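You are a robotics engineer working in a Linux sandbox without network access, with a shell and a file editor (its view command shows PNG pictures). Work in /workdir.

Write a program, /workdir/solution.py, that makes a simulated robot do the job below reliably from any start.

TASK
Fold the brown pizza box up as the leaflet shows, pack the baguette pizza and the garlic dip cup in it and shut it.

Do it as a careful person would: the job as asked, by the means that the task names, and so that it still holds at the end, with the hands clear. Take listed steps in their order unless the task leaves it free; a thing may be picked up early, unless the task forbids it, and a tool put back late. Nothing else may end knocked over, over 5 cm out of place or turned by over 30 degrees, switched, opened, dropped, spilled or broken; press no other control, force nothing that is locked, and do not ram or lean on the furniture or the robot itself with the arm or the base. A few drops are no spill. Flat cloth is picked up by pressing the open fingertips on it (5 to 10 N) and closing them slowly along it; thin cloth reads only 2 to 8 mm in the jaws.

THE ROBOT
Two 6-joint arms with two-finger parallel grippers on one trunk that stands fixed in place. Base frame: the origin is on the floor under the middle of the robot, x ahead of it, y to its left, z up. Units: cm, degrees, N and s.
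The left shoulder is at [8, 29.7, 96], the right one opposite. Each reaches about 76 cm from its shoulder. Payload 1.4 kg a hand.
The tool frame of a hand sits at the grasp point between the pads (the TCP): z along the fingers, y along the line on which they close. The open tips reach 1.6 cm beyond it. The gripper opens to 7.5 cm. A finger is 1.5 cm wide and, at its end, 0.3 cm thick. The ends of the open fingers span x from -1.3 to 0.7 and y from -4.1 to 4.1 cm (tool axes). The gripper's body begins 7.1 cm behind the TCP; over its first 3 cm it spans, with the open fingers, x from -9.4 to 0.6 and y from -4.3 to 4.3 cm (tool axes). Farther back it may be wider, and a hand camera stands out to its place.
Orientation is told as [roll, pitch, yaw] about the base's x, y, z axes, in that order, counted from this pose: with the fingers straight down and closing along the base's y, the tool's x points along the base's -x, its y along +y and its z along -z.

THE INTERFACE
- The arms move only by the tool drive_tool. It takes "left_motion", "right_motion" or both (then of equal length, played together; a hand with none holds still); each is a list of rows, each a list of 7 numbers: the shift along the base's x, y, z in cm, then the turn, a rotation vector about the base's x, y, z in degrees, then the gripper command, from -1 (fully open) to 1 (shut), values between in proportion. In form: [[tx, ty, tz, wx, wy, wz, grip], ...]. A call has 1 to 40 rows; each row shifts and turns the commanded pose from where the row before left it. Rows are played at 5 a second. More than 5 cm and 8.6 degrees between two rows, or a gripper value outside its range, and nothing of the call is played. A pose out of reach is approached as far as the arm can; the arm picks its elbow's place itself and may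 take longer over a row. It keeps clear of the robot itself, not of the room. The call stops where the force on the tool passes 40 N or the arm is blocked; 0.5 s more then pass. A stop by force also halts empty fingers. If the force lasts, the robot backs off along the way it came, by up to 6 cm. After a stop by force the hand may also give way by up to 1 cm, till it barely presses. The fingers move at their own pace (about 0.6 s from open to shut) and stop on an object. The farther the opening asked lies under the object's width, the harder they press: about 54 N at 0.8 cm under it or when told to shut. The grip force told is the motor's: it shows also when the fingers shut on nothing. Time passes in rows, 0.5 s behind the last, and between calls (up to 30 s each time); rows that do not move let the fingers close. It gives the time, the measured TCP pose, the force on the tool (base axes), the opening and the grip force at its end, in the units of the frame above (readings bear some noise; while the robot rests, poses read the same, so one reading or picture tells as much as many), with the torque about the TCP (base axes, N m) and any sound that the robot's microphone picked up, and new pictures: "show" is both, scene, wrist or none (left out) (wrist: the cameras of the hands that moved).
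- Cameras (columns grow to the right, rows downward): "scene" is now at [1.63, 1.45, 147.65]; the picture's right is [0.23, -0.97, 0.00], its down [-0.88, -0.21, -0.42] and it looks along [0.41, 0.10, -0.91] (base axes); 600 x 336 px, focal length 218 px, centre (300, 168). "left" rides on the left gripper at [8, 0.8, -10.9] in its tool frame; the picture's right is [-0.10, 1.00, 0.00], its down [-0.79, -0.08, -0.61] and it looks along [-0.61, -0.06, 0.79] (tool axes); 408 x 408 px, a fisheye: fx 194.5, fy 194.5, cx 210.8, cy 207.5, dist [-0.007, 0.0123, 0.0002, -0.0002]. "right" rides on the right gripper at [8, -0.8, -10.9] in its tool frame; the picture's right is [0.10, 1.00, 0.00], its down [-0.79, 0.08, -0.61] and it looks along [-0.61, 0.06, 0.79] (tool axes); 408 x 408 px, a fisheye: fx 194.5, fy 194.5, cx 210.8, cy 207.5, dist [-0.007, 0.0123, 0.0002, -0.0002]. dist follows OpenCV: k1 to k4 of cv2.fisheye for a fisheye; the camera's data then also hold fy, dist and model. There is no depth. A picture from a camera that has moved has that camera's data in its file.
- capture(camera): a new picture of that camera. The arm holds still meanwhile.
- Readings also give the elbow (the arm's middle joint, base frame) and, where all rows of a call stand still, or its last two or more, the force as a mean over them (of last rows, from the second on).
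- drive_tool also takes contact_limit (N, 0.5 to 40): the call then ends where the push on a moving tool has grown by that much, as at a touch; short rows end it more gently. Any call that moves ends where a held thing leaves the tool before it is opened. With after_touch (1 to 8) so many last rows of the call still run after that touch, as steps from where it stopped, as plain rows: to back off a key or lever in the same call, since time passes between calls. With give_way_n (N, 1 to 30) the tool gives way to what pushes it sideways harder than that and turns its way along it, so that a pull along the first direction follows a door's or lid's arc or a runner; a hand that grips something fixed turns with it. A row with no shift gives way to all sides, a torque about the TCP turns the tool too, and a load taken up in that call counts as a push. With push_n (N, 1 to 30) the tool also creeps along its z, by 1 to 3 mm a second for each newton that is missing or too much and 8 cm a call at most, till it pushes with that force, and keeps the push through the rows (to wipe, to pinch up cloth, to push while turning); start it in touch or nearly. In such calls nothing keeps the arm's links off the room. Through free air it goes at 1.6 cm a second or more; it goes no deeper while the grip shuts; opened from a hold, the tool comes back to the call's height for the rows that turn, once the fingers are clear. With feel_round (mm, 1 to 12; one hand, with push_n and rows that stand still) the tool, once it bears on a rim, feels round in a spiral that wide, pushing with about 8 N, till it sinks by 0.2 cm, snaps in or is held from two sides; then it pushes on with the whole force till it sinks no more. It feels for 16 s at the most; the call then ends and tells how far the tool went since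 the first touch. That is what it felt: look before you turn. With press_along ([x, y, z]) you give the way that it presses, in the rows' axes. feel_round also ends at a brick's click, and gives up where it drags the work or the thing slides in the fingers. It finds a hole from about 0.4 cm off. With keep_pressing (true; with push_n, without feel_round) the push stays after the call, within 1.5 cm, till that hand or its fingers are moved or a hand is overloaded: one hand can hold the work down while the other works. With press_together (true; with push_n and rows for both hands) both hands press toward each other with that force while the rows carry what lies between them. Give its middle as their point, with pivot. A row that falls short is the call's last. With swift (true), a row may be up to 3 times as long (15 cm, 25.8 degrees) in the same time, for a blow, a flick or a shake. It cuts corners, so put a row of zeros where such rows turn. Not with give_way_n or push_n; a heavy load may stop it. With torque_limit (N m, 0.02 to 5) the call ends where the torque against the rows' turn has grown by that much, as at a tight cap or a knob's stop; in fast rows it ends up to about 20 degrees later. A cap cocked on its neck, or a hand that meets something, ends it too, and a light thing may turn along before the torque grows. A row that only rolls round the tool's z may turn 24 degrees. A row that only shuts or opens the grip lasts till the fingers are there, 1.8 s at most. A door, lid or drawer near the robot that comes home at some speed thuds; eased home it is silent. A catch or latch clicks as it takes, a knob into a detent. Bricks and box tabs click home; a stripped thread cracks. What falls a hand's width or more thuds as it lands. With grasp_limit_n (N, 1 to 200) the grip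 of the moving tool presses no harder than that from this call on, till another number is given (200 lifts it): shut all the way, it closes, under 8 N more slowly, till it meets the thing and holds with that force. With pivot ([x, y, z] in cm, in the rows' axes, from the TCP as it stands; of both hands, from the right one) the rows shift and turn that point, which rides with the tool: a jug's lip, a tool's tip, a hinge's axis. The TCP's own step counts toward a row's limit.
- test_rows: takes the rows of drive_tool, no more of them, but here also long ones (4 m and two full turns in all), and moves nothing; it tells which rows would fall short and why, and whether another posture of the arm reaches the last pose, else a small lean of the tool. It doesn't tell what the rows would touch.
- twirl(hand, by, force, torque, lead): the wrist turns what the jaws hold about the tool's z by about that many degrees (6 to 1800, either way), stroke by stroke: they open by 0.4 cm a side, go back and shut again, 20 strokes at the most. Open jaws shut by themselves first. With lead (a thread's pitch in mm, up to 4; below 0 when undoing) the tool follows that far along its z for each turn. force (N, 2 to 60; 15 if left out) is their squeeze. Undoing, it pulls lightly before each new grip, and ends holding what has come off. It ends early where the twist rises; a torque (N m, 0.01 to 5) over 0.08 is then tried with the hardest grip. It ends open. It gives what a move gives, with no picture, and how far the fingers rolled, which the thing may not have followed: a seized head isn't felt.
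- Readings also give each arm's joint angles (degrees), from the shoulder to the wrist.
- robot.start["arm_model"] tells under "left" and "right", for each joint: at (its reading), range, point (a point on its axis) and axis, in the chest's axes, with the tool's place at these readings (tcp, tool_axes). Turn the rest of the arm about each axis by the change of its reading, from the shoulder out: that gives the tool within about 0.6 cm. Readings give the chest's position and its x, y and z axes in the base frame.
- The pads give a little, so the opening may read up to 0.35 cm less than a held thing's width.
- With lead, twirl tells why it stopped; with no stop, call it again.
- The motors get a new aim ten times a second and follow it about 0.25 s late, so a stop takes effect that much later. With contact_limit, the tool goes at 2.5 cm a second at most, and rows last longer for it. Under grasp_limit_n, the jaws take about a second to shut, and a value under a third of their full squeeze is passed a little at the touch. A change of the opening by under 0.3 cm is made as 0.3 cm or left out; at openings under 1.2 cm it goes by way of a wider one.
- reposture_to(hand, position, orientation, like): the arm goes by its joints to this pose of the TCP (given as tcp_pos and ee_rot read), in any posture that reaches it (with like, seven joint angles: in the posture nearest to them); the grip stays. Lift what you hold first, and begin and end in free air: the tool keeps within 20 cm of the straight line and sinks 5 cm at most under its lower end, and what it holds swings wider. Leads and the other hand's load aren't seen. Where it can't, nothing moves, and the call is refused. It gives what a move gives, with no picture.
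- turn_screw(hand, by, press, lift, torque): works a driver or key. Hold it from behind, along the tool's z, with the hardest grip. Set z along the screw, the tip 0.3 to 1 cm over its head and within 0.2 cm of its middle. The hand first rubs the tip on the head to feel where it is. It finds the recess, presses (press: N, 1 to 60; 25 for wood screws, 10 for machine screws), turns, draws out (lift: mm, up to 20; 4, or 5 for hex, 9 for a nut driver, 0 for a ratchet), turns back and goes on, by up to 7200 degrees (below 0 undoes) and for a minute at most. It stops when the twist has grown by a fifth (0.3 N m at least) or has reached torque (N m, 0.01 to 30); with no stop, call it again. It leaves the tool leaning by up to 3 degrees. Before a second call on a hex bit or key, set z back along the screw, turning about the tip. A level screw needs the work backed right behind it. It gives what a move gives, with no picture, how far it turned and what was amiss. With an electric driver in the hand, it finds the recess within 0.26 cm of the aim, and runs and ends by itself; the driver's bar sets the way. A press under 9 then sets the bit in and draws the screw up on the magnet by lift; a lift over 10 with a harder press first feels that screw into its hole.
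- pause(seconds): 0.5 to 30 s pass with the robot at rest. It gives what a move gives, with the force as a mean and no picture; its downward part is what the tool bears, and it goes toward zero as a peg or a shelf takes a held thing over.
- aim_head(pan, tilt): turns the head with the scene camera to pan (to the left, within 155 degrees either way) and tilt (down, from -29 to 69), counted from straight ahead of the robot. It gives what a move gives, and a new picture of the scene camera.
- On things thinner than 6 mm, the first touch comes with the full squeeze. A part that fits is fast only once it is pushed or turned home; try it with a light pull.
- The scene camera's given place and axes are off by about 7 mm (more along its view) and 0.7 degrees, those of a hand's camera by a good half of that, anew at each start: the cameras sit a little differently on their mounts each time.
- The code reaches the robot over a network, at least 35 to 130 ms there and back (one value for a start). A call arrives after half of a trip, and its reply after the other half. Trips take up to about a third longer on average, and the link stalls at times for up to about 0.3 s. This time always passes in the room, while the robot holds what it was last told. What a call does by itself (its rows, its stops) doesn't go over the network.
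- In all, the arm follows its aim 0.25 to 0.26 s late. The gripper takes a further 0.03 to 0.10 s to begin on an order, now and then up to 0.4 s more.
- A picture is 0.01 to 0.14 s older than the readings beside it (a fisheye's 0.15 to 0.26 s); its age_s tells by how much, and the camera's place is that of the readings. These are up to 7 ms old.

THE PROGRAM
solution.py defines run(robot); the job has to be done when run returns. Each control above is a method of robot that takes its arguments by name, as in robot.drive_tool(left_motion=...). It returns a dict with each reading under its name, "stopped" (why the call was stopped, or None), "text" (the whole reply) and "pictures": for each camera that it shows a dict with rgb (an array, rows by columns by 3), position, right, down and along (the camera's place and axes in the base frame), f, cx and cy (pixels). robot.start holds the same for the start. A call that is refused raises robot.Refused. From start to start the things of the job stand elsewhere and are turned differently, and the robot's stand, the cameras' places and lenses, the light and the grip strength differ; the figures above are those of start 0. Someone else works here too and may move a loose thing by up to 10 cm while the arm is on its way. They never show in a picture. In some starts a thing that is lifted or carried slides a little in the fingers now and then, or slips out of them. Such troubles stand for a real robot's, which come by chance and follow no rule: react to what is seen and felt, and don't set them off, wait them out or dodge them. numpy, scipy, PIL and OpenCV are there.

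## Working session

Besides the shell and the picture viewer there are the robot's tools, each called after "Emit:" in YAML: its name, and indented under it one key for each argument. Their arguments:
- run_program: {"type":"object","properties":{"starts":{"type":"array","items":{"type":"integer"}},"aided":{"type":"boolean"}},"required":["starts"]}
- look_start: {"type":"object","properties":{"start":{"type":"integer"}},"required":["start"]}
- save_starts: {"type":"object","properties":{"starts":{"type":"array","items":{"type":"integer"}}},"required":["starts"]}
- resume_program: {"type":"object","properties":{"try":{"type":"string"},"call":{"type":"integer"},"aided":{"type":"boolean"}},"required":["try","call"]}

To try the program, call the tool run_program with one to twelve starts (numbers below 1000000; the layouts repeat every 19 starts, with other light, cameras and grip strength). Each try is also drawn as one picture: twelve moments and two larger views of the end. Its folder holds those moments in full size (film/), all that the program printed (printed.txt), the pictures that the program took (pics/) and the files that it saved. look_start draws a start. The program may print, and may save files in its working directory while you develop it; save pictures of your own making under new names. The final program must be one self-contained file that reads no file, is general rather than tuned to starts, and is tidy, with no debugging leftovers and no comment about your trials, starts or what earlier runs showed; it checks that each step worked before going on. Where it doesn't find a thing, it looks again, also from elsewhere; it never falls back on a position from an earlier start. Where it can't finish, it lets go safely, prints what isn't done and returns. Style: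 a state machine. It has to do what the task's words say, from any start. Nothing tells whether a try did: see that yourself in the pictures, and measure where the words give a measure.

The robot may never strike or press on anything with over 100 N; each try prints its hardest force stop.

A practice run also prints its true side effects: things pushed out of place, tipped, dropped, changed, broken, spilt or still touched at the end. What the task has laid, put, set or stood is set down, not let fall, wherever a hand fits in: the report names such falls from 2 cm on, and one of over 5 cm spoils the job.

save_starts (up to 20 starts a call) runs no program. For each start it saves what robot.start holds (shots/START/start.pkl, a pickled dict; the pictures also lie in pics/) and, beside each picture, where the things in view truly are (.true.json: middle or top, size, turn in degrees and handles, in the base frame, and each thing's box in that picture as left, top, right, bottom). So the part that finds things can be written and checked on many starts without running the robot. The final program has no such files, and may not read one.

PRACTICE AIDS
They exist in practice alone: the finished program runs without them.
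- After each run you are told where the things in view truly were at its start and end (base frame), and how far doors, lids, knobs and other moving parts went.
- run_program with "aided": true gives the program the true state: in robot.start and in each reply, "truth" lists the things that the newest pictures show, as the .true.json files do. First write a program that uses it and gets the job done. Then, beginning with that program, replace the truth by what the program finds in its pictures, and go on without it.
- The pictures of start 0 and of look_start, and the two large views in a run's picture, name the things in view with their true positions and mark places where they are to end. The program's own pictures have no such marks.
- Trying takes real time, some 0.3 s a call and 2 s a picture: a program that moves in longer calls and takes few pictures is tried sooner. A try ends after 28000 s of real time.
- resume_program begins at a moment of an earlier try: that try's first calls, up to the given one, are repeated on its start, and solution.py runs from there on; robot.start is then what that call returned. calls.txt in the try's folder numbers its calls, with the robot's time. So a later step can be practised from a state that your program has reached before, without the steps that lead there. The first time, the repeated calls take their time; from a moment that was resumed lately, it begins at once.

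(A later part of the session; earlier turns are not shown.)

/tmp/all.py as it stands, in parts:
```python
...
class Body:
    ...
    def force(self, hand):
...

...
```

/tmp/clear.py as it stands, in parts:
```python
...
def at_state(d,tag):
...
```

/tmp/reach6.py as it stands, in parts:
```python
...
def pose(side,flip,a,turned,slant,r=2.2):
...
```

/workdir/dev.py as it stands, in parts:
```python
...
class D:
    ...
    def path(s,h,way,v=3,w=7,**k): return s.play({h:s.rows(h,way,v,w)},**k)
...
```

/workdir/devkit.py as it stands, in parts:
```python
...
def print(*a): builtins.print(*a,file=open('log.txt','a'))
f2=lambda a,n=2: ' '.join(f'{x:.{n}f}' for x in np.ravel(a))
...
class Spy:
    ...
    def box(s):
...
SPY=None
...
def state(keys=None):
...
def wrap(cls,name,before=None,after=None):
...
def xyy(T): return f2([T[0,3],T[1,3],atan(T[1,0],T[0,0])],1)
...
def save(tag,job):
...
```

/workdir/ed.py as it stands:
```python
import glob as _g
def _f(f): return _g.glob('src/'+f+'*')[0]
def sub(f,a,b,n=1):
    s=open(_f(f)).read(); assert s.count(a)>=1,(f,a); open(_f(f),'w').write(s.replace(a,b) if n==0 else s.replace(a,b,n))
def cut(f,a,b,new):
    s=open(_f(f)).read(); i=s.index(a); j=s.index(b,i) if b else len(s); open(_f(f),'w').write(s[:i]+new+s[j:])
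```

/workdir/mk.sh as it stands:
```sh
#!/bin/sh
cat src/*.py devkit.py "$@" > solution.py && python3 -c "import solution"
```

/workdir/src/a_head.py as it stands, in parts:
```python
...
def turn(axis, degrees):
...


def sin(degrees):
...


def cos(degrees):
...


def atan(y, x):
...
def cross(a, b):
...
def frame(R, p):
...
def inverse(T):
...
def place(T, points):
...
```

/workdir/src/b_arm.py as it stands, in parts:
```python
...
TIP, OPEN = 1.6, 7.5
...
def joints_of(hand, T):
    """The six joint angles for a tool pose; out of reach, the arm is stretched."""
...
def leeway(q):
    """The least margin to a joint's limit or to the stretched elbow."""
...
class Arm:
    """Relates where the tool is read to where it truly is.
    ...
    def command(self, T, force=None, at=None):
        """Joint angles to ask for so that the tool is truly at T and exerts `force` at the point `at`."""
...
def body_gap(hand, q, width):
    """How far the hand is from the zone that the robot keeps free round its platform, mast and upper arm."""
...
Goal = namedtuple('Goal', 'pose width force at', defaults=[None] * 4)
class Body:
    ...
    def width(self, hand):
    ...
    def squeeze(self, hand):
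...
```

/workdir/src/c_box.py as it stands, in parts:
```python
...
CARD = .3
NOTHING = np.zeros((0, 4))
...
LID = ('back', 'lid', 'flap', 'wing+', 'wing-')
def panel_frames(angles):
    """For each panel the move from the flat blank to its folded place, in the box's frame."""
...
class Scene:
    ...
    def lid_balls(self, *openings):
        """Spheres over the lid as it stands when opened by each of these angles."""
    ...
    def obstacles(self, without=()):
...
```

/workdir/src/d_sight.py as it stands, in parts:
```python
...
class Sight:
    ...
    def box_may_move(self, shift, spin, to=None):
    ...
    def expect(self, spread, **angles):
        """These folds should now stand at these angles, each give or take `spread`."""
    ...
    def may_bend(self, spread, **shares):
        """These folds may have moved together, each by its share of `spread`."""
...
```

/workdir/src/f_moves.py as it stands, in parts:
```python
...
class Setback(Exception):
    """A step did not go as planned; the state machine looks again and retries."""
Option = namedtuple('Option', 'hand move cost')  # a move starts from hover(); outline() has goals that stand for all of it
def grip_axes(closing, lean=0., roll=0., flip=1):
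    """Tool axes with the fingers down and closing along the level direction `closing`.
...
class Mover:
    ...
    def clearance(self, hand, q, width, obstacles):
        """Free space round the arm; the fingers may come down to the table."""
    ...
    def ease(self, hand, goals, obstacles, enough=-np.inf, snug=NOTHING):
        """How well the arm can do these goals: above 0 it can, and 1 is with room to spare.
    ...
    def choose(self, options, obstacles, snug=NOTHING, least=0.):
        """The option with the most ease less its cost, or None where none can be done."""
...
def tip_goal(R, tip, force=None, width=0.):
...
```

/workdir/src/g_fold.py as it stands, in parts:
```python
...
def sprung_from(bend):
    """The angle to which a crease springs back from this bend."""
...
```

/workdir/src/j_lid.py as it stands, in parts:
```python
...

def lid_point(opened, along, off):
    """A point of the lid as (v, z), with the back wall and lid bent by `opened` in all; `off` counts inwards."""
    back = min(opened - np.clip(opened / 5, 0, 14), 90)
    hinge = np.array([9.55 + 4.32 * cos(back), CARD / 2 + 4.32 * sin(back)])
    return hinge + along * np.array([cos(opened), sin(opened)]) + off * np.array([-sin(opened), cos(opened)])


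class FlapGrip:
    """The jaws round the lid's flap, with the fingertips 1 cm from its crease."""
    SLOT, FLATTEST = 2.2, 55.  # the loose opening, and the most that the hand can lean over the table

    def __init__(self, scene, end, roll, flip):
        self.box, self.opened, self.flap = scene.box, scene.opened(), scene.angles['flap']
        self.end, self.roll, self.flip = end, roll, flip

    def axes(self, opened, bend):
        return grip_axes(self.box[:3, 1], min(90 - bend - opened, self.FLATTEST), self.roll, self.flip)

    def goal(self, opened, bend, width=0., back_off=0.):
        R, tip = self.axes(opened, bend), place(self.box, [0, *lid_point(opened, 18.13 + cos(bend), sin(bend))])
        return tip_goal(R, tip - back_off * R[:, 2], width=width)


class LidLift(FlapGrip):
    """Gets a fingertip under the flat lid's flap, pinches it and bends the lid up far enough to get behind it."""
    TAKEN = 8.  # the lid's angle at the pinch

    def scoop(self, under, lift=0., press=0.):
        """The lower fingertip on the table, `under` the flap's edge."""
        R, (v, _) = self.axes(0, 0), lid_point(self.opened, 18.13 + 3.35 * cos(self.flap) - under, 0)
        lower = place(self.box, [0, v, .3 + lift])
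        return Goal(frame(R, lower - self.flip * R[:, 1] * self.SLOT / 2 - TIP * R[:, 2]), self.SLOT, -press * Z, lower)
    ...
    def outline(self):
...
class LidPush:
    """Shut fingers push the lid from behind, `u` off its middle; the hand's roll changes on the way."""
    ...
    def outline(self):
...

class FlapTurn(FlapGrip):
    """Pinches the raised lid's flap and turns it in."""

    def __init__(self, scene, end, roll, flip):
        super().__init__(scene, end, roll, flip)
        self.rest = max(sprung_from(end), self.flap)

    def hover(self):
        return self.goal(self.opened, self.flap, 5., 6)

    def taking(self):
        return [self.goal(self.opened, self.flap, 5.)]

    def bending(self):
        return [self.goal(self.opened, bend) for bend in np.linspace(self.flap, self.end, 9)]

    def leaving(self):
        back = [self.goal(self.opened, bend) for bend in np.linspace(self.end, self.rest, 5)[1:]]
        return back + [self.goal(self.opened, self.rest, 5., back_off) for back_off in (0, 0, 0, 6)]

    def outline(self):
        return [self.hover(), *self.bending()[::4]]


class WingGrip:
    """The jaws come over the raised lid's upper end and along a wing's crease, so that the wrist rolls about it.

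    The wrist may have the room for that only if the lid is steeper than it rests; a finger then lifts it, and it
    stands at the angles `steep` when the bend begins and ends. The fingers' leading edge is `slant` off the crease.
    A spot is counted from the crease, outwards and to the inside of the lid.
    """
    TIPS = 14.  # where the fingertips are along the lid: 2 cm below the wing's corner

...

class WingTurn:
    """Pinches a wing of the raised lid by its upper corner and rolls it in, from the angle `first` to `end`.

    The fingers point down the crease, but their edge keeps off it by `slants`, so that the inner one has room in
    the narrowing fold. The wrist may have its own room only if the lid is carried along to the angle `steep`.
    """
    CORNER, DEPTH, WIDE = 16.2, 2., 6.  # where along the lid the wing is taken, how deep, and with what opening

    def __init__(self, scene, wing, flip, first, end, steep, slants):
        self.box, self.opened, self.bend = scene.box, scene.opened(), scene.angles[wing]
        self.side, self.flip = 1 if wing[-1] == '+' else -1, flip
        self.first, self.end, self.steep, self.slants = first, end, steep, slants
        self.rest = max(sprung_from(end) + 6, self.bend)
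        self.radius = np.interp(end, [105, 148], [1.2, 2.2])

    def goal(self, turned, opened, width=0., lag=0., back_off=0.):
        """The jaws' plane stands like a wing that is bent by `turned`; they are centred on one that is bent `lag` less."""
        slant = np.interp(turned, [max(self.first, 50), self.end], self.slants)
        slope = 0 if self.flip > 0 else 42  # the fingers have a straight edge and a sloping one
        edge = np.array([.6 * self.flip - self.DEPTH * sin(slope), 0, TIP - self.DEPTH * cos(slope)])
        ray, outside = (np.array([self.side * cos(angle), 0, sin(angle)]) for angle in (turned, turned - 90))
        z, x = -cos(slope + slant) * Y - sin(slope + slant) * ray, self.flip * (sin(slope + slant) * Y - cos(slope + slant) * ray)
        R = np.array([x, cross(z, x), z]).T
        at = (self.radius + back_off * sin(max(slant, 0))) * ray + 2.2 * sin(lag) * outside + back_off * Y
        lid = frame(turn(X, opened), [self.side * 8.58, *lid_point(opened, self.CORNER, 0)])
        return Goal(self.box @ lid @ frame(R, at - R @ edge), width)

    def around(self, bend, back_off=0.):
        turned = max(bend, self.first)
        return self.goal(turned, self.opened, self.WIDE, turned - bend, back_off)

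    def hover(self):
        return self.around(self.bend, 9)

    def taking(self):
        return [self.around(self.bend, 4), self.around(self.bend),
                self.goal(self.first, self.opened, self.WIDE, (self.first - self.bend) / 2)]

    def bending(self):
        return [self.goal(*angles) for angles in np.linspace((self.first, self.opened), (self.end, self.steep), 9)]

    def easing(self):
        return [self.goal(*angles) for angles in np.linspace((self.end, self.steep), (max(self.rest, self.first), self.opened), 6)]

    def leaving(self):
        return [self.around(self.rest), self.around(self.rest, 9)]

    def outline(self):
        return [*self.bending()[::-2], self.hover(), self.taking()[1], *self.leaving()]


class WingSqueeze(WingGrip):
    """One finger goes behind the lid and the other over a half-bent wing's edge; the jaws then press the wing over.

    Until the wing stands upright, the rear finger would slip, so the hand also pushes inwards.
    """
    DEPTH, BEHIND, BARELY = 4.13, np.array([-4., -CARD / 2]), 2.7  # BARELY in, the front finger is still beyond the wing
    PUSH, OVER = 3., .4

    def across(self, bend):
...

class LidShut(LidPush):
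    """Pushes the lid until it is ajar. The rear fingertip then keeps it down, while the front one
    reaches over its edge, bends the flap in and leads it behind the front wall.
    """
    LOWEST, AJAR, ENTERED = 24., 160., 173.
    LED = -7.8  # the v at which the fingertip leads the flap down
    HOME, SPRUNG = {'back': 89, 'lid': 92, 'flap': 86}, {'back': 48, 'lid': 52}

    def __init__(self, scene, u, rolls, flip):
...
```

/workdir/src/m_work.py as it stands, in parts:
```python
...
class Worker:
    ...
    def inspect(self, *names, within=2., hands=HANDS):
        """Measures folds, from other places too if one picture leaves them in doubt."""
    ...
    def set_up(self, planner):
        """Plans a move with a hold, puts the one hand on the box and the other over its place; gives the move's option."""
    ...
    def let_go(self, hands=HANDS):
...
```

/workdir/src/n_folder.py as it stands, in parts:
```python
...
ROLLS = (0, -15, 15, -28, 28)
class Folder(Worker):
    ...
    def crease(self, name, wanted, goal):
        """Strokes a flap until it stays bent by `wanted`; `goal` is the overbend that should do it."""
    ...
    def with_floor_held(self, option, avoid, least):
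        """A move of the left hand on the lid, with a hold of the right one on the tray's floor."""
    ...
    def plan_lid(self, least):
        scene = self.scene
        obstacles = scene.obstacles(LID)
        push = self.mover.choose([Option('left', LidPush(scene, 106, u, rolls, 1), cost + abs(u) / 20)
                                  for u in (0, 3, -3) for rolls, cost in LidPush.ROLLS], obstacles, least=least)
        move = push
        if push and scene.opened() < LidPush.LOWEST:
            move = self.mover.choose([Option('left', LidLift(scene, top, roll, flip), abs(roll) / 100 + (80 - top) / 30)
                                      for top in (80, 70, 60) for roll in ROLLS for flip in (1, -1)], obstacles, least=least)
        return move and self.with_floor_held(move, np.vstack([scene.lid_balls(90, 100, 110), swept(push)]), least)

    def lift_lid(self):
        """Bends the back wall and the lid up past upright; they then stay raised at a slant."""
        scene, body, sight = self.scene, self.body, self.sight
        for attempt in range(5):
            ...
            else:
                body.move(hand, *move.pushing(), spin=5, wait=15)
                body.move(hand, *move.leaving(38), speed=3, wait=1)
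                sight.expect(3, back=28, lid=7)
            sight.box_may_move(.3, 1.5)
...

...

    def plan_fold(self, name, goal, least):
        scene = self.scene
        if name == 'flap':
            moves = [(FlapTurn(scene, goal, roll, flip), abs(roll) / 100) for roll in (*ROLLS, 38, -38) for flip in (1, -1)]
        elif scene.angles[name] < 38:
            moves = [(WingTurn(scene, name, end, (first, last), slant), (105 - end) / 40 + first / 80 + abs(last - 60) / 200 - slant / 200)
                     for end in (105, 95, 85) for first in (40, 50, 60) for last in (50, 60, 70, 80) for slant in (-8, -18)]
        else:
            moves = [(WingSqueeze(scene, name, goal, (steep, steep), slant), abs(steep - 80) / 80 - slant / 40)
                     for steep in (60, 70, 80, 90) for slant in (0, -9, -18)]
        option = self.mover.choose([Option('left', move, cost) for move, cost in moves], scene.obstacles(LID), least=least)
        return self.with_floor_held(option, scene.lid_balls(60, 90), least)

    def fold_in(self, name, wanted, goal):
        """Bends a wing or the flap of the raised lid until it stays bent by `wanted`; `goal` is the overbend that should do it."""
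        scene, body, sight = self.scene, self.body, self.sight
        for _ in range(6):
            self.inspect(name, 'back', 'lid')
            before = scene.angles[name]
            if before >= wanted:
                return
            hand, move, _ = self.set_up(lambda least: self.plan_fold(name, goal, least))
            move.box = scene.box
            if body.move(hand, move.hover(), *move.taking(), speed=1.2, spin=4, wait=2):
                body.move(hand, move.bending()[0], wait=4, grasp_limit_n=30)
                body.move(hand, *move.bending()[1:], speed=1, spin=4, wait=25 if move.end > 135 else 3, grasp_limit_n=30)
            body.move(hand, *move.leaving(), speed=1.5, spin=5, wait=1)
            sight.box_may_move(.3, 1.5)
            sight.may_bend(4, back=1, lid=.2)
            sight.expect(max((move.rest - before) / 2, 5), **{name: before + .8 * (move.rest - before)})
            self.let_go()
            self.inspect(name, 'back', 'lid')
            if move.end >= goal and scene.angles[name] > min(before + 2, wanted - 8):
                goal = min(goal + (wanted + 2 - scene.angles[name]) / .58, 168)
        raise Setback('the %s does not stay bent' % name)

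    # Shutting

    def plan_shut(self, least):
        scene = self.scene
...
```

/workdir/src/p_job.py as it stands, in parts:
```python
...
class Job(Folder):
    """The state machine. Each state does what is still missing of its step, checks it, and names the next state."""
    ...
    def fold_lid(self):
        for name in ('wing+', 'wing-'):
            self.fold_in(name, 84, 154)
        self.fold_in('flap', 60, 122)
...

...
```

```bash
cd /workdir && cat > /tmp/why.py <<'EOF'
import sys; sys.path.insert(0,'/tmp')
from clear import *
def why(job,m,goals=None):
    sc=job.scene; obst=sc.obstacles(LID)
    for g in goals or m.outline():
        q=job.body.arms['left'].command(g.pose)
        print('   q',f2(q,0),'lee',f2(leeway(q),0),'clr',f2(job.mover.clearance('left',joints_of('left',g.pose),g.width,obst),1),'body',f2(body_gap('left',q,g.width),1),'z',f2(g.pose[:3,2],2))
if __name__=='__main__':
    job=at_state(f'runs/088_start89','crease_lid'); sc=job.scene
    sc.angles.update({'wing+':0,'wing-':0,'flap':12,'back':33,'lid':10})
    print(f2(job.body.arms['left'].errors[:6],1))
    print('+1'); why(job,WingTurn(sc,'wing+',1,0,105,70,(-18,5)))
    sc.angles['wing+']=58; print('+2'); why(job,WingTurn(sc,'wing+',-1,90,148,43,(22,22)))
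    sc.angles['wing-']=68; print('-2'); why(job,WingTurn(sc,'wing-',1,100,148,43,(25,25)))
    sc.angles['wing-']=0; print('-1'); why(job,WingTurn(sc,'wing-',-1,15,148,43,(-18,18)))
EOF
python3 /tmp/why.py
```

```text
0.3 0.8 0.5 1.9 -0.3 -1.2
+1
   q -1 29 78 69 -15 104 lee 14 clr 14.4 body 17.5 z 0.03 -0.26 -0.96
   q 9 39 65 77 -32 89 lee 11 clr 14.8 body 16.4 z 0.03 -0.54 -0.84
   q 17 43 65 72 -48 69 lee 16 clr 15.3 body 17.0 z 0.19 -0.72 -0.67
   q 22 47 65 65 -50 43 lee 23 clr 15.9 body 17.8 z 0.29 -0.71 -0.64
   q 26 53 62 64 -49 19 lee 24 clr 15.0 body 13.8 z 0.32 -0.69 -0.65
   q 32 72 13 102 -49 29 lee -14 clr 17.9 body 3.1 z 0.32 -0.69 -0.65
   q 26 53 62 64 -49 19 lee 24 clr 13.0 body 13.8 z 0.32 -0.69 -0.65
   q 24 61 45 96 -55 96 lee -8 clr 11.8 body 13.7 z 0.12 -0.85 -0.52
   q 31 72 13 125 -52 106 lee -37 clr 15.5 body 6.5 z 0.12 -0.85 -0.52
+2
   q 18 8 137 -17 -13 -42 lee 38 clr 12.2 body 14.7 z 0.76 0.02 -0.65
   q 13 9 128 1 -1 -51 lee 47 clr 14.1 body 17.9 z 0.62 0.13 -0.78
   q 9 14 114 21 9 -61 lee 57 clr 15.3 body 21.3 z 0.43 0.22 -0.87
   q 7 23 98 41 14 -72 lee 46 clr 15.2 body 20.8 z 0.22 0.28 -0.94
   q 6 35 78 63 17 -83 lee 25 clr 15.2 body 18.3 z -0.00 0.29 -0.96
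   q 11 40 50 84 17 -78 lee 4 clr 17.9 body 15.4 z -0.00 0.29 -0.96
   q 6 38 73 65 17 -84 lee 23 clr 15.3 body 18.1 z -0.00 0.29 -0.96
   q 6 36 77 63 17 -83 lee 25 clr 15.3 body 18.3 z -0.00 0.29 -0.96
   q 11 37 56 82 17 -77 lee 6 clr 17.9 body 15.7 z -0.00 0.29 -0.96
-2
   q 19 40 84 87 -22 67 lee 1 clr 15.6 body 13.4 z -0.35 -0.52 -0.78
   q 17 32 91 81 -20 75 lee 7 clr 15.6 body 13.6 z -0.30 -0.47 -0.83
   q 17 25 99 76 -20 83 lee 12 clr 15.6 body 13.8 z -0.23 -0.43 -0.87
   q 16 17 107 70 -20 91 lee 18 clr 15.6 body 14.0 z -0.15 -0.40 -0.90
   q 17 9 115 64 -20 101 lee 17 clr 15.6 body 13.1 z -0.07 -0.38 -0.92
   q 24 8 95 88 -18 109 lee 0 clr 17.9 body 12.2 z -0.07 -0.38 -0.92
   q 17 7 117 64 -20 101 lee 17 clr 15.5 body 10.0 z -0.07 -0.38 -0.92
   q 17 8 116 64 -20 101 lee 17 clr 15.6 body 10.6 z -0.07 -0.38 -0.92
   q 24 10 94 88 -18 108 lee 0 clr 17.9 body 12.5 z -0.07 -0.38 -0.92
-1
   q 15 46 77 102 8 -114 lee -14 clr 13.4 body 10.8 z -0.73 -0.06 -0.68
   q 18 19 105 71 4 -89 lee 17 clr 15.0 body 14.1 z -0.31 -0.04 -0.95
   q 28 3 123 52 -12 -55 lee 36 clr 15.3 body 11.0 z 0.09 -0.20 -0.98
   q 39 6 127 49 -32 -14 lee 39 clr 15.7 body 4.6 z 0.28 -0.46 -0.84
   q 46 11 127 50 -44 26 lee 38 clr 15.9 body 2.5 z 0.40 -0.59 -0.70
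   q 55 18 105 74 -41 38 lee 14 clr 17.9 body 7.2 z 0.40 -0.59 -0.70
   q 46 12 127 50 -44 27 lee 38 clr 13.4 body 2.1 z 0.40 -0.59 -0.70
   q 26 4 122 53 -10 -60 lee 35 clr 15.1 body 9.8 z 0.04 -0.17 -0.98
   q 37 8 103 70 -9 -49 lee 18 clr 17.9 body 11.7 z 0.04 -0.17 -0.98
```

```bash
cd /workdir && cat > /tmp/reach8.py <<'EOF'
import sys; sys.path.insert(0,'/tmp')
from clear import *
def pose(sc,side,flip,a,turned,slant,r=2.2,up=0,out=0):
    slope=0 if flip>0 else 42
    leading=np.array([.6*flip-2*sin(slope),0,TIP-2*cos(slope)])
    ray,tilt=np.array([side*cos(turned),0,sin(turned)]),slope+slant
    z,x=-cos(tilt)*Y-sin(tilt)*ray,flip*(sin(tilt)*Y-cos(tilt)*ray)
    R=turn(X,a)@np.array([x,cross(z,x),z]).T
    return sc.box@frame(R,[side*(8.58+(r+out)*cos(turned)),*lid_point(a,16.2+up,(r+out)*sin(turned))]-R@leading)
def ch(e): return '.' if e<=0 else str(min(int(e*10),9))
if __name__=='__main__':
  job=at_state('runs/088_start89','crease_lid'); sc=job.scene; sc.clutter=NOTHING; sc.food={}
  job.body.arms['left'].errors=Arm.USUAL.copy()
  sc.angles.update({'wing+':0,'wing-':0,'flap':12,'back':33,'lid':10})
  sc.box=frame(turn(Z,3),[40,15,74]); obst=sc.obstacles(LID)
  S=(-30,-20,-10,0,10,20,30,40,50)
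  print('slants',S)
  for side,flip,T in ((1,1,(0,15,30,45,60,75,90,105,120)),(1,-1,(60,75,90,105,120,135,148)),(-1,-1,(0,15,30,60,75,90,105,120,135,148)),(-1,1,(60,75,90,105,120,135,148))):
    print('side',side,'flip',flip,'| lid 43 in, hover | 60 in, hover | 75 in, hover | 30 | 90')
    for t in T:
        f=lambda a,up=0,out=0,w=6.:''.join(ch(job.mover.ease('left',[Goal(pose(sc,side,flip,a,t,s,1.8,up,out),w)],obst)) for s in S)
        print(f'{t:4d}',' | '.join(f(a)+' '+f(a,1,5) for a in (43,60,75)),'|',f(30,w=1.),'|',f(90,w=1.))
EOF
python3 /tmp/reach8.py
```

```text
slants (-30, -20, -10, 0, 10, 20, 30, 40, 50)
side 1 flip 1 | lid 43 in, hover | 60 in, hover | 75 in, hover | 30 | 90
   0 99....... 94....... | 999...... 99....... | 999...... 99....... | 96....... | 999......
  15 99....... 95....... | 999...... 99....... | 999...... 99....... | 9........ | 999......
  30 99....... 90....... | 999...... 99....... | 999...... 99....... | 1........ | 999......
  45 80....... 8........ | 998...... 99....... | 9991..... 991...... | ......... | 999......
  60 ......... ......... | 9961..... 980...... | 9994..... 994...... | ......... | 999......
  75 ......011 ......... | 144431... 331...... | 99962.... 9960..... | ........1 | 9992.....
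  90 ....49999 .....4799 | ..2799999 ..1456553 | 478998641 676531... | ......599 | 99852....
 105 ......489 .....2799 | ...169999 ..0699999 | .17999999 .36999999 | .......15 | 147899863
 120 ........2 .......05 | ......258 .....3799 | ...048999 ..1699999 | ......... | ..5999999
side 1 flip -1 | lid 43 in, hover | 60 in, hover | 75 in, hover | 30 | 90
  60 ......... ......... | 0........ ......... | ......... ......... | ......... | .........
  75 ..000.... ......... | 430...... ......... | 40....... ......... | ....01232 | .........
  90 289999999 .36899997 | 99999972. 55542.... | 8763..... 41....... | .18999999 | 3........
 105 799999999 599999999 | 999999999 999999995 | 99999992. 999985... | .99999999 | 77640....
 120 999999999 999999999 | 999999999 999999999 | 999999997 999999993 | 099999999 | 99999992.
 135 999999999 999999999 | 999999999 999999999 | 999999999 999999999 | 299999999 | 99999999.
 148 999999999 999999999 | 999999999 999999999 | 999999999 999999999 | 299999999 | 99999999.
side -1 flip -1 | lid 43 in, hover | 60 in, hover | 75 in, hover | 30 | 90
   0 93....... 94....... | 993...... 9........ | 95....... ......... | ......... | 99923....
  15 9991..... 96....... | 99....... ......... | 99614.... 2........ | 0........ | 99999....
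  30 99966.... 7........ | 999896... 1....45.. | 999995... 999999... | 9993..... | 99999....
  60 999999999 999999999 | 999999999 99999993. | 9999996.. 999990... | 999999997 | 99992....
  75 999999999 999999999 | 99999997. 9999994.. | 999991... 9997..... | 999999999 | 995......
  90 999999999 999999997 | 9999994.. 999994... | 9995..... 993...... | 899999999 | 5........
 105 999999995 689998640 | 999982... 99741.... | 961...... 3........ | 699999999 | .........
 120 99997641. 3321..... | 9984..... 851...... | 0........ ......... | 357999998 | .........
 135 6420..... 1........ | 63....... 1........ | ......... ......... | 000...... | .........
 148 40....... ......... | ......... ......... | ......... ......... | ......... | .........
side -1 flip 1 | lid 43 in, hover | 60 in, hover | 75 in, hover | 30 | 90
  60 ......... ........4 | ......499 .....5999 | ...399999 ..5999999 | ......... | 399999999
  75 .......39 ......199 | ....39999 ...399999 | .19999999 399999999 | ......... | 999999995
  90 .....2899 .....7999 | ..1999999 .18999999 | 899999999 999999962 | .......17 | 99999972.
 105 ...079999 ...157999 | .89999999 599999964 | 999999973 9999984.. | .....0699 | 9999972..
 120 ..2579999 ...122210 | 999999964 9999962.. | 99999950. 999994... | ....04689 | 999994...
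 135 14555431. 2331..... | 99999730. 999961... | 9999961.. 999970... | ......... | 999991...
 148 798630... 9951..... | 999994... 99994.... | 999994... 99995.... | ......... | 999980...
```

```bash
cd /workdir && cat > /tmp/e3.py <<'EOF'
from ed import *
cut('j_','def lid_point','class FlapGrip','''def lid_point(opened, along, off, kink=0.):
    """A point of the lid as (v, z), with the back wall and lid bent by `opened` in all; `off` counts inwards.

    The crease between them takes a small part of the bend, or the `kink` that it has already.
    """
    back = min(opened - max(np.clip(opened / 5, 0, 14), kink), 90)
    hinge = np.array([9.55 + 4.32 * cos(back), CARD / 2 + 4.32 * sin(back)])
    return hinge + along * np.array([cos(opened), sin(opened)]) + off * np.array([-sin(opened), cos(opened)])


''')
cut('j_','class WingTurn:','class WingSqueeze','''class WingTurn:
    """Pinches a wing of the raised lid by its upper corner and rolls it in, from the angle `first` to `end`.

    The fingers point down the crease, but their edge keeps off it by `slants`, so that the inner one has room in
    the narrowing fold. The wrist may have its own room only if the lid is carried along by the angle `carry`.
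    """
    CORNER, DEPTH, WIDE = 16.2, 2., 6.  # where along the lid the wing is taken, how deep, and with what opening
    WAYS_IN = ((7, 0), (1, 5))  # from over the lid's end or from beyond the wing's edge

    def __init__(self, scene, wing, flip, first, end, carry, slants, way_in):
        self.side, self.flip, self.bend = 1 if wing[-1] == '+' else -1, flip, scene.angles[wing]
        self.first, self.end, self.carry, self.slants, self.way_in = first, end, carry, slants, np.array(way_in)
        self.rest = max(sprung_from(end) + 6, self.bend)
        self.radius = np.interp(end, [105, 148], [1.2, 2.1])
        self.aim_at(scene)

    def aim_at(self, scene):
        self.box, self.opened, self.kink = scene.box, scene.opened(), scene.angles['lid']

    def goal(self, turned, carried=0., width=0., lag=0., off=(0, 0)):
        """The jaws' plane stands like a wing that is bent by `turned`; they are centred on one that is bent `lag` less."""
        slant = np.interp(turned, [max(self.first, 55), self.end], self.slants)
        slope = 0 if self.flip > 0 else 42  # the fingers have a straight edge and a sloping one
        edge = np.array([.6 * self.flip - self.DEPTH * sin(slope), 0, TIP - self.DEPTH * cos(slope)])
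        ray, outside = (np.array([self.side * cos(angle), 0, sin(angle)]) for angle in (turned, turned - 90))
        z, x = -cos(slope + slant) * Y - sin(slope + slant) * ray, self.flip * (sin(slope + slant) * Y - cos(slope + slant) * ray)
        R, opened = np.array([x, cross(z, x), z]).T, self.opened + carried
        at = (self.radius + off[1]) * ray + 2.2 * sin(lag) * outside + off[0] * Y
        lid = frame(turn(X, opened), [self.side * 8.58, *lid_point(opened, self.CORNER, 0, self.kink + .35 * carried)])
        return Goal(self.box @ lid @ frame(R, at - R @ edge), width)

    def around(self, bend, out=0.):
        turned = max(bend, self.first)
        return self.goal(turned, 0, self.WIDE, turned - bend, out * self.way_in)

    def hover(self):
        return self.around(self.bend, 1)

    def taking(self):
        return [self.hover(), self.around(self.bend), self.goal(self.first, 0, self.WIDE, (self.first - self.bend) / 2)]

    def bending(self):
        return [self.goal(*angles) for angles in np.linspace((self.first, 0), (self.end, self.carry), 9)]

    def easing(self):
        return [self.goal(*angles) for angles in np.linspace((self.end, self.carry), (max(self.rest, self.first), 0), 6)]

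    def leaving(self):
        return [self.around(self.rest), self.around(self.rest, 1)]

    def outline(self):
        return [*self.bending()[::-2], self.hover(), self.around(self.bend), *self.leaving()]


''')
EOF
python3 /tmp/e3.py
cat > /tmp/reach7.py <<'EOF'
import sys; sys.path.insert(0,'/tmp')
from clear import *
import itertools
def best(job,wing,bend,flip,firsts,ends,slants,steeps=(0,-15,15,30)):
    sc=job.scene; sc.angles[wing]=bend; obst=sc.obstacles(LID); out=[]
    for end in ends:
        b=(-1,)
        for f,st,sl,w in itertools.product(firsts,steeps,slants,WingTurn.WAYS_IN):
            m=WingTurn(sc,wing,flip,f,end,st,sl,w)
            e=job.mover.ease('left',m.outline(),obst,b[0])
            if e>b[0]+.02: b=(e,f,st,sl,w)
            if e>.98: break
        out.append(f'{end}: '+(f'{b[0]:4.1f} f{b[1]} L{b[2]} s{b[3][0]},{b[3][1]} w{b[4][0]}' if b[0]>-1 else '-').ljust(23))
    return ' '.join(out)
if __name__=='__main__':
 for back,lid in ((42,18),(45,25)):
  print('LID',back+lid)
  for s in (82,83,85,87,89,91,92,96):
    job=at_state(f'runs/088_start{s}','crease_lid'); sc=job.scene
    sc.angles.update({'wing+':0,'wing-':0,'flap':12,'back':back,'lid':lid})
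    print(s,f2([*sc.box[:2,3],atan(sc.box[1,0],sc.box[0,0])],0),'+1',best(job,'wing+',0,1,(0,20),(105,),((-18,5),(-18,20))),'+2',best(job,'wing+',60,-1,(75,90,100),(148,),((20,20),(0,20))),
      '-1',best(job,'wing-',0,-1,(0,15,30),(105,),((-18,5),(5,5))),'-2',best(job,'wing-',60,1,(75,90),(148,),((22,22),(35,22))))
EOF
time python3 /tmp/reach7.py
```

```text
LID 60
82 41 17 3 +1 105: -0.3 f0 L0 s-18,5 w1    +2 148:  1.0 f100 L0 s20,20 w7  -1 105:  1.0 f0 L0 s-18,5 w7    -2 148:  0.1 f75 L15 s22,22 w1 
83 39 17 2 +1 105:  0.3 f0 L15 s-18,5 w1   +2 148:  1.0 f100 L0 s20,20 w7  -1 105:  0.9 f0 L-15 s-18,5 w7  -2 148:  0.3 f75 L15 s35,22 w1 
85 41 13 0 +1 105:  0.7 f0 L15 s-18,5 w1   +2 148:  1.0 f100 L0 s20,20 w7  -1 105:  1.0 f0 L0 s-18,5 w7    -2 148:  0.7 f75 L0 s22,22 w1  
87 38 9 11 +1 105:  1.0 f0 L0 s-18,5 w7    +2 148:  1.0 f100 L0 s0,20 w1   -1 105:  1.0 f30 L-15 s-18,5 w7 -2 148:  1.0 f75 L0 s22,22 w1  
89 40 14 1 +1 105:  0.7 f0 L15 s-18,5 w1   +2 148:  1.0 f100 L0 s20,20 w7  -1 105:  1.0 f0 L0 s-18,5 w7    -2 148:  0.5 f75 L0 s22,22 w1  
91 39 21 14 +1 105:  0.7 f0 L15 s-18,5 w1   +2 148:  1.0 f100 L0 s20,20 w7  -1 105: -0.4 f0 L-15 s-18,5 w7  -2 148:  0.4 f75 L0 s22,22 w1  
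92 40 16 6 +1 105:  0.3 f0 L15 s-18,5 w1   +2 148:  1.0 f100 L0 s20,20 w7  -1 105:  0.9 f30 L0 s-18,5 w7   -2 148:  0.2 f75 L0 s22,22 w7  
96 40 15 3 +1 105:  0.1 f0 L0 s-18,5 w1    +2 148:  1.0 f100 L0 s20,20 w7  -1 105:  1.0 f0 L0 s-18,5 w7    -2 148:  0.1 f75 L0 s22,22 w7  
LID 70
82 41 17 3 +1 105:  0.4 f0 L0 s-18,5 w1    +2 148:  0.8 f100 L0 s0,20 w1   -1 105:  1.0 f0 L-15 s-18,5 w7  -2 148:  0.2 f75 L0 s22,22 w7  
83 39 17 2 +1 105:  0.9 f0 L15 s-18,5 w1   +2 148:  1.0 f100 L0 s0,20 w1   -1 105:  0.5 f0 L0 s-18,5 w7    -2 148:  0.4 f75 L0 s22,22 w7  
85 41 13 0 +1 105:  1.0 f0 L0 s-18,20 w1   +2 148:  1.0 f100 L0 s0,20 w1   -1 105:  1.0 f0 L-15 s-18,5 w7  -2 148:  0.7 f75 L0 s22,22 w7  
87 38 9 11 +1 105:  1.0 f0 L0 s-18,5 w7    +2 148:  0.2 f100 L0 s0,20 w1   -1 105: -0.1 f15 L-15 s-18,5 w7 -2 148:  1.0 f75 L-15 s22,22 w1
89 40 14 1 +1 105:  1.0 f0 L0 s-18,5 w1    +2 148:  1.0 f100 L0 s0,20 w1   -1 105:  1.0 f0 L-15 s-18,5 w7  -2 148:  0.6 f75 L0 s22,22 w7  
91 39 21 14 +1 105:  1.0 f0 L15 s-18,5 w1   +2 148:  0.9 f100 L0 s0,20 w1   -1 105:  0.2 f30 L-15 s-18,5 w7 -2 148:  0.4 f75 L0 s22,22 w7  
92 40 16 6 +1 105:  0.8 f0 L15 s-18,5 w1   +2 148:  0.7 f100 L0 s0,20 w1   -1 105:  1.0 f30 L-15 s-18,5 w7 -2 148:  0.2 f75 L0 s22,22 w7  
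96 40 15 3 +1 105:  0.6 f0 L15 s-18,5 w1   +2 148:  0.6 f100 L0 s0,20 w1   -1 105:  1.0 f30 L-15 s-18,5 w7 -2 148:  0.1 f75 L0 s22,22 w7  
real	0m7.125s
user	0m7.289s
sys	0m0.040s
```

```bash
cd /workdir && cat > /tmp/e4.py <<'EOF'
from ed import *
cut('j_','class WingGrip:','class WingTurn:','')
cut('j_','class WingSqueeze','class LidShut','')
cut('j_','class FlapGrip:','class LidLift','''class FlapGrip:
    """The jaws round the lid's flap, with the fingertips 1 cm from its crease."""
    SLOT, FLATTEST = 2.2, 55.  # the loose opening, and the most that the hand can lean over the table

    def __init__(self, scene, end, roll, flip):
        self.end, self.roll, self.flip, self.flap = end, roll, flip, scene.angles['flap']
        self.aim_at(scene)

    def aim_at(self, scene):
        self.box, self.opened, self.kink = scene.box, scene.opened(), scene.angles['lid']

    def axes(self, opened, bend):
        return grip_axes(self.box[:3, 1], min(90 - bend - opened, self.FLATTEST), self.roll, self.flip)

    def goal(self, opened, bend, width=0., back_off=0.):
        R, tip = self.axes(opened, bend), place(self.box, [0, *lid_point(opened, 18.13 + cos(bend), sin(bend), self.kink)])
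        return tip_goal(R, tip - back_off * R[:, 2], width=width)


''')
cut('j_','class FlapTurn','class WingTurn:','''class FlapTurn(FlapGrip):
    """Pinches the raised lid's flap and turns it in."""
    WIDE = 5.

    def __init__(self, scene, end, roll, flip):
        super().__init__(scene, end, roll, flip)
        self.rest = max(sprung_from(end), self.flap)

    def hover(self):
        return self.goal(self.opened, self.flap, self.WIDE, 6)

    def taking(self):
        return [self.hover(), self.goal(self.opened, self.flap, self.WIDE)]

    def bending(self):
        return [self.goal(self.opened, bend) for bend in np.linspace(self.flap, self.end, 9)]

    def easing(self):
        return [self.goal(self.opened, bend) for bend in np.linspace(self.end, self.rest, 5)]

    def leaving(self):
        return [self.goal(self.opened, self.rest, self.WIDE, back_off) for back_off in (0, 6)]

    def outline(self):
        return [self.hover(), *self.bending()[::4], self.leaving()[-1]]


''')
cut('n_','    def plan_fold(','    # Shutting','''    def plan_fold(self, name, goal, least):
        scene, bend, side = self.scene, self.scene.angles[name], 1 if name[-1] == '+' else -1
        if name == 'flap':
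            moves = [(FlapTurn(scene, goal, roll, flip), abs(roll) / 100) for roll in (*ROLLS, 38, -38) for flip in (1, -1)]
        else:  # the wrist cannot roll all the way in one grip; for the second one, the hand faces the other way
            grips = ([(side, 105, slants) for slants in ((5, 5), (-18, 5), (-18, 20))] if bend < 45 else
                     [(-side, goal, slants) for slants in ((22, 22), (35, 22), (0, 22))])
            moves = [(WingTurn(scene, name, flip, bend + lag, end, carry, slants, way_in),
                      lag / 50 + abs(carry) / 60 + np.ptp(slants) / 100)
                     for flip, end, slants in grips for lag in (0, 15, 30, 42) for carry in (0, 15, -15) for way_in in WingTurn.WAYS_IN]
        option = self.mover.choose([Option('left', move, cost) for move, cost in moves], scene.obstacles(LID), least=least)
        return self.with_floor_held(option, scene.lid_balls(60, 90), least)

    def fold_in(self, name, wanted, goal):
        """Bends a wing or the flap of the raised lid until it stays bent by `wanted`; `goal` is the overbend that should do it."""
        scene, body, sight = self.scene, self.body, self.sight
        for _ in range(6):
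            self.inspect(name, 'back', 'lid')
            before = scene.angles[name]
            if before >= wanted:
                return
            hand, move, _ = self.set_up(lambda least: self.plan_fold(name, goal, least))
            move.aim_at(scene)
            if body.move(hand, *move.taking(), speed=1.2, spin=4, wait=1):
                body.move(hand, Goal(width=0.), wait=6, grasp_limit_n=30)
                if body.move(hand, *move.bending(), speed=1, spin=4, wait=3 if name == 'flap' else 30):
                    body.move(hand, *move.easing(), speed=1, spin=5, wait=1)
                body.move(hand, Goal(width=move.WIDE), wait=3)
            body.move(hand, *move.leaving(), speed=1.5, spin=5, wait=1)
            sight.box_may_move(.3, 1.5)
            sight.may_bend(4, back=1, lid=.2)
            sight.expect(max((move.rest - before) / 2, 5), **{name: before + .8 * (move.rest - before)})
            self.let_go()
            self.inspect(name, 'back', 'lid')
            if move.end >= goal and scene.angles[name] > min(before + 2, wanted - 8):
                goal = min(goal + (wanted + 2 - scene.angles[name]) / .58, 160)
        raise Setback('the %s does not stay bent' % name)

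''')
sub('n_','LidPush(scene, 106, u, rolls, 1)','LidPush(scene, 128, u, rolls, 1)')
sub('n_','scene.lid_balls(90, 100, 110)','scene.lid_balls(100, 115, 130)')
sub('n_','body.move(hand, *move.leaving(38), speed=3, wait=1)\n                sight.expect(3, back=28, lid=7)','body.move(hand, *move.leaving(55), speed=3, wait=1)\n                sight.expect(5, back=42, lid=20)')
sub('p_',"self.fold_in(name, 84, 154)","self.fold_in(name, 84, 148)")
EOF
python3 /tmp/e4.py
cat > x.py <<'EOF'
VERBOSE=False
Job.crease_lid=lambda s:'raise_back'
RUNS=[('088_start82',314),('088_start83',328),('088_start84',327),('088_start85',309),('088_start86',349),('088_start87',346),('088_start89',288),('088_start90',293),('088_start91',413),('088_start92',361),('088_start96',343),('088_start97',312)]
def _lid_tell(b,r,h,*a,**k):
    if JOB.step in('raise_back','fold_lid') and JOB.holding and h=='left' and b.pose('left')[2,3]<106:
        A={**JOB.scene.angles,**SPY.ang}; L=SPY.box()@panel_frames(A)['lid']; T=inverse(L)@b.pose(h)
        print('   L',re.sub('[a-z+-]+=','',state('back lid flap wing+ wing-')),'yaw',xyy(SPY.box()).split()[2],'tip',f2(place(T,[0,0,TIP]),1),'z',f2(T[:3,2],1),'y',f2(T[:3,1],1),'w',b.width(h),b.squeeze(h),'F',f2(b.force(h),0))
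wrap(Body,'_play',None,_lid_tell)
def _plan(s,r,*a):
    if r: m=r[0].move; print('PLAN',type(m).__name__,xyy(s.scene.box),{k:(np.round(v,0).tolist()) for k,v in vars(m).items() if k in('end','carry','slants','roll','flip','opened','bend','flap','first','way_in')})
wrap(Folder,'with_floor_held',None,_plan)
wrap(Folder,'fold_in',None,lambda s,r,n,*a: save('fold_lid',s))
EOF
cat x.py > r.py; echo "def run(robot): go(robot,'pack',RUNS)" >> r.py; ./mk.sh r.py; sed -n '/def may_bend/,/def lock/p' src/d_sight.py
```

```text
    def may_bend(self, spread, **shares):
        """These folds may have moved together, each by its share of `spread`."""
        way = np.zeros(len(self.state))
        way[self.FOLDS] = [shares.get(name, 0) for name in HINGES]
        self.doubt += spread ** 2 * np.outer(way, way)

    def spread(self, *names):
        """The doubt that is left about the sum of these folds."""
        picked = [self.FOLDS.start + HINGES.index(name) for name in names]
        return np.sqrt(self.doubt[np.ix_(picked, picked)].sum())

    def telling(self, eye, name):
        """How well an eye at this place can read a fold's angle."""
        way = np.r_[np.zeros(4), np.array(HINGES) == name, np.zeros(len(self.state) - 18)]
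        eye, marks = place(inverse(self.scene.box), eye), []
        for off in np.array([-1, 0, .7]) * min(self.spread(name), 15):
            frames = self._frames(self.state + off * way)
            edges = Edges(frames, eye)
            moves = Edges.placed(self._frames(self.state + (off + 1) * way), edges.panel, edges.local) - edges.points
            shifts = (moves * edges.aside).sum(1) / np.linalg.norm(edges.points - eye, axis=1)
            face_on = abs((unit(edges.points - eye) * frames[edges.panel, :3, 2]).sum(1))
            marks.append(np.linalg.norm(shifts * np.where(edges.outer, 1, .4) * np.minimum(face_on / .25, 1)))
        return min(marks)

    # Fitting the box to a picture

    def _edges(self, shot, state):
        """The edges in view, with their pixels and their outward normals in the picture."""
        view, box = shot.view, self._box(state)
        camera = inverse(box) @ self.camera(shot, state)
        edges = Edges(self._frames(state), camera[:3, 3])
        pixels = view.project(camera, edges.points)
        along = unit(view.project(camera, edges.points + .1 * edges.along) - pixels)
        normals = along[:, ::-1] * [1, -1]
        normals *= np.sign(((view.project(camera, edges.points + .1 * edges.aside) - pixels) * normals).sum(1))[:, None]
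        hiding = np.vstack([shot.hiding, self.scene.food_balls()])
        hidden = behind(hiding, place(box, camera[:3, 3]), place(box, edges.points), .15)
        keep = (sample(np.float32(view.inside), pixels) > .9) & ~hidden
        return edges.panel[keep], edges.local[keep], edges.outer[keep], pixels[keep], normals[keep]

    @staticmethod
    def _profile(view, outer, pixels, normals, steps):
        """How much of an edge there is at these steps along each normal, from 0 to about 1."""
        def at(image, shift):
            return sample(image, pixels[:, None] + normals[:, None] * (steps + shift)[:, None])
        step = .6 * (at(view.card, -1) - at(view.card, 1)) + .5 * (at(view.card, -3) - at(view.card, 3))
        ridge = np.tanh((at(view.busy, 0) - (at(view.busy, -5) + at(view.busy, 5)) / 2) / .06)
        return np.where(outer[:, None], step, ridge), np.minimum(at(view.clear, -3.5), at(view.clear, 3.5)) > .9

    def _agreement(self, shot, state, panels):
        panel, _, outer, pixels, normals = self._edges(shot, state)
        picked = np.isin(panel, panels)
        strength, clear = self._profile(shot.view, outer[picked], pixels[picked], normals[picked], np.arange(-1.5, 1.6, .75))
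        return ((strength.max(1, initial=0) - .35) * clear.all(1)).sum()

    def _scan(self, shot, state, doubt):
        """Tries the doubtful folds through their whole range; gives the state and the panels that were not made out."""
        unseen = []
        spreads, ways = np.linalg.eigh(doubt[self.FOLDS, self.FOLDS])
        doubtful = [(np.sqrt(s), w) for s, w in zip(spreads[::-1], ways.T[::-1]) if s > 3.5 ** 2]
        for spread, way in doubtful * (1 + (len(doubtful) > 1)):
            way = np.r_[np.zeros(4), way, np.zeros(len(state) - 18)]
            panels = np.flatnonzero(abs(self._frames(state + way) - self._frames(state)).max((1, 2)) > .03)
            done = (state - self.state) @ way
            steps = np.arange(-3 * spread, 3 * spread, 1.5 if len(panels) > 3 else 2.5)
            trials = [(step, state + (step - done) * way) for step in steps]
            trials = [(step, trial) for step, trial in trials if trial[self.FOLDS][abs(way[self.FOLDS]) > .3].min() > -25]
            scores = [self._agreement(shot, trial, panels) - (step / spread) ** 2 for step, trial in trials]
            unseen = [k for k in unseen if k not in panels]
            if max(scores) > 2.5:
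                state = trials[np.argmax(scores)][1]
            else:
                unseen += list(panels)
        return state, unseen

    def _tips(self, shot):
        """The fingertips in the tool's frame and in the picture."""
        if shot.view.camera == 'scene' or shot.width < OPEN - .2:
            return np.zeros((0, 3)), np.zeros((0, 2))
        mount = self.mounts[shot.view.camera]
        tips = [(self.FINGERTIP + Y * shot.width / 2) * [1, s, 1] for s in (-1, 1)]
        found = [(tip, shot.view.fingertip(shot.view.project(mount, tip))) for tip in tips]
        found = [pair for pair in found if pair[1] is not None]
        return np.reshape([tip for tip, _ in found], (-1, 3)), np.reshape([pixel for _, pixel in found], (-1, 2))

    def _refine(self, shot, state, doubt, skipped, rounds, widest):
        """Pulls the state to the nearest edges; gives it with its doubt and the count and share of edges that fit."""
        view, own = shot.view, self.OWN[shot.view.camera]
        tips, tip_pixels = self._tips(shot)
        free = np.r_[0:18, own.start:own.stop]
        for k in range(rounds):
            if k % 3 == 0:
                found = self._edges(shot, state)
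                panel, local, outer, _, normals = (a[~np.isin(found[0], skipped)] for a in found)

                def predict(x):
                    camera = inverse(self._box(x)) @ self.camera(shot, x)
                    pixels = view.project(camera, Edges.placed(self._frames(x), panel, local))
                    seen = view.project(self.mounts[view.camera] @ nudge(x[own][Arm.CAMERA]), tips) if len(tips) else tip_pixels
                    return pixels, np.r_[(pixels * normals).sum(1), seen.ravel()]
                base = predict(state)[1]
                slopes = np.zeros((len(base), len(state)))
                slopes[:, free] = np.transpose([predict(state + step)[1] - base for step in .02 * np.eye(len(state))[free]]) / .02
                vague = 3 * np.sqrt(((slopes @ doubt) * slopes).sum(1))[:len(panel)]
            pixels, now = predict(state)
            reach = np.maximum(np.minimum(vague, widest) * .6 ** k, 2.5)
            steps = np.arange(-reach.max(initial=3) - 1, reach.max(initial=3) + 1.1, .25)
            strength, clear = self._profile(view, outer, pixels, normals, steps)
            strength *= clear & (abs(steps) < reach[:, None] + 1)
            best = steps[np.argmax(strength * np.exp(-.3 * (steps / reach[:, None]) ** 2), 1)]
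            peak = np.where(abs(steps - best[:, None]) < 2, strength, 0)
            top = peak.max(1, initial=0)
            share = np.maximum(peak - .75 * top[:, None], 0)
            misses = np.r_[share @ steps / (share.sum(1) + 1e-9), tip_pixels.ravel() - now[len(panel):]]
            trust = np.r_[(top > .35) * np.where(outer, 1 / 1.5 ** 2, 1 / 3 ** 2), np.full(tips.size // 3 * 2, 2.)]
            scale = np.r_[np.maximum(reach / 3, .8), np.full(tips.size // 3 * 2, max(8 * .6 ** k, 1.))]
            move = np.zeros(len(state))
            for _ in range(4):
                weights = trust / (1 + ((misses - slopes @ move) / scale) ** 2)
                after = np.linalg.inv(np.linalg.inv(doubt) + slopes.T @ (weights[:, None] * slopes))
                move = after @ (slopes.T @ (weights * misses) + np.linalg.solve(doubt, self.state - state))
            state = state + move
        fits = ((top > .35) & (abs(misses - slopes @ move)[:len(panel)] < 1.3))[outer]
        return state, (after + after.T) / 2, fits.sum(), fits.sum() / max(clear[outer][:, len(steps) // 2].sum(), 1)

    def _search(self, shot, span, spin):
        """The state with the box where its shape best matches the card in the picture."""
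        view, state, camera = shot.view, self.state.copy(), self.camera(shot)
        edges = Edges(self._frames(state), place(inverse(self._box(state)), camera[:3, 3]))
        around = (edges.points + 1.6 * edges.aside)[edges.outer][::3]
        points = np.vstack([(edges.points - 1.2 * edges.aside)[edges.outer][::3], self.scene.box_points()[::9], around])
        signs = np.r_[np.ones(len(points) - len(around)), -1.5 * np.ones(len(around))]
        image = blur((view.card - .5) * view.clear, 1)
        for reach, turns, pitch in ((span, spin, 1.5), (1.5, 4, .5)):
            shifts = np.mgrid[-reach:reach + .1:pitch, -reach:reach + .1:pitch, 0:1].reshape(3, -1).T + state[:3]
            yaws = state[3] + np.arange(-turns, turns + .1, 2.6 * pitch)
            scores = np.array([sample(image, view.project(camera, shifts[:, None] + points @ turn(Z, yaw).T)) @ signs
                               for yaw in yaws])
            best = np.unravel_index(scores.argmax(), scores.shape)
            state[:4] = *shifts[best[1]], yaws[best[0]]
        return state

    def _fit(self, shot, state, doubt, widest):
        vague = np.sqrt(np.diag(doubt)[self.FOLDS]) > 3.5
        if vague.any():
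            moved = abs(self._frames(state + np.r_[np.zeros(4), vague, np.zeros(len(state) - 18)]) - self._frames(state))
            state = self._refine(shot, state, doubt, np.flatnonzero(moved.max((1, 2)) > 1e-6), 3, widest)[0]
        state, unseen = self._scan(shot, state, doubt)
        return self._refine(shot, state, doubt, unseen, 6, 7 if vague.any() else widest)

    def _forget_posture(self, shot):
        hand = shot.view.camera
        posture = joints_of(hand, shot.read)
        kept = np.exp(-np.linalg.norm(posture - self.postures[hand]) / 50 - .05)
        picked = np.arange(len(self.state))[self.OWN[hand]][Arm.PASSING]
        self.postures[hand] = posture
        self.state[picked] *= kept
        self.doubt[picked] *= kept
        self.doubt[:, picked] *= kept
        self.doubt[picked, picked] += (1 - kept ** 2) * Arm.SPREAD[Arm.PASSING] ** 2

    def reconsider(self, shot, guesses):
        """Looks for the box all over the bench, with its folds as they were or as in the guess that fits best."""
        state, doubt = self.state, self.doubt
        best = 0, state, doubt
        for guess in ({}, *guesses):
            self.state, self.doubt = state.copy(), doubt.copy()
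            self.expect(4, **guess)
            score = self.observe(shot, 27, 40) and self._agreement(shot, self.state, range(len(PANELS)))
            if score > 1.05 * best[0]:
                best = score, self.state, self.doubt
        score, self.state, self.doubt = best
        self._publish()
        return score > 0

    def observe(self, shot, span=12., spin=24.):
        """Updates the estimate from a picture; tells whether the box was made out in it."""
        if shot.view.camera in HANDS:
            self._forget_posture(shot)
        creeping = [abs(angle) > 5 and name not in self.locked for name, angle in self.scene.angles.items()]
        self.doubt[self.FOLDS, self.FOLDS] += np.diag(creeping) * .5 ** 2
        state, doubt, count, share = self._fit(shot, self.state, self.doubt, 14)
        if share < .75 and span:
            loose = self.doubt.copy()
            loose[[0, 1, 3], [0, 1, 3]] += 16, 16, 50
            again = self._fit(shot, self._search(shot, span, spin), loose, 14)
            if again[3] > share + .1 and again[2] > count:
                state, doubt, count, share = again
        if count < 20 or share < .55:
            return False
        self.state, self.doubt = state, doubt
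        self._publish()
        return True
```

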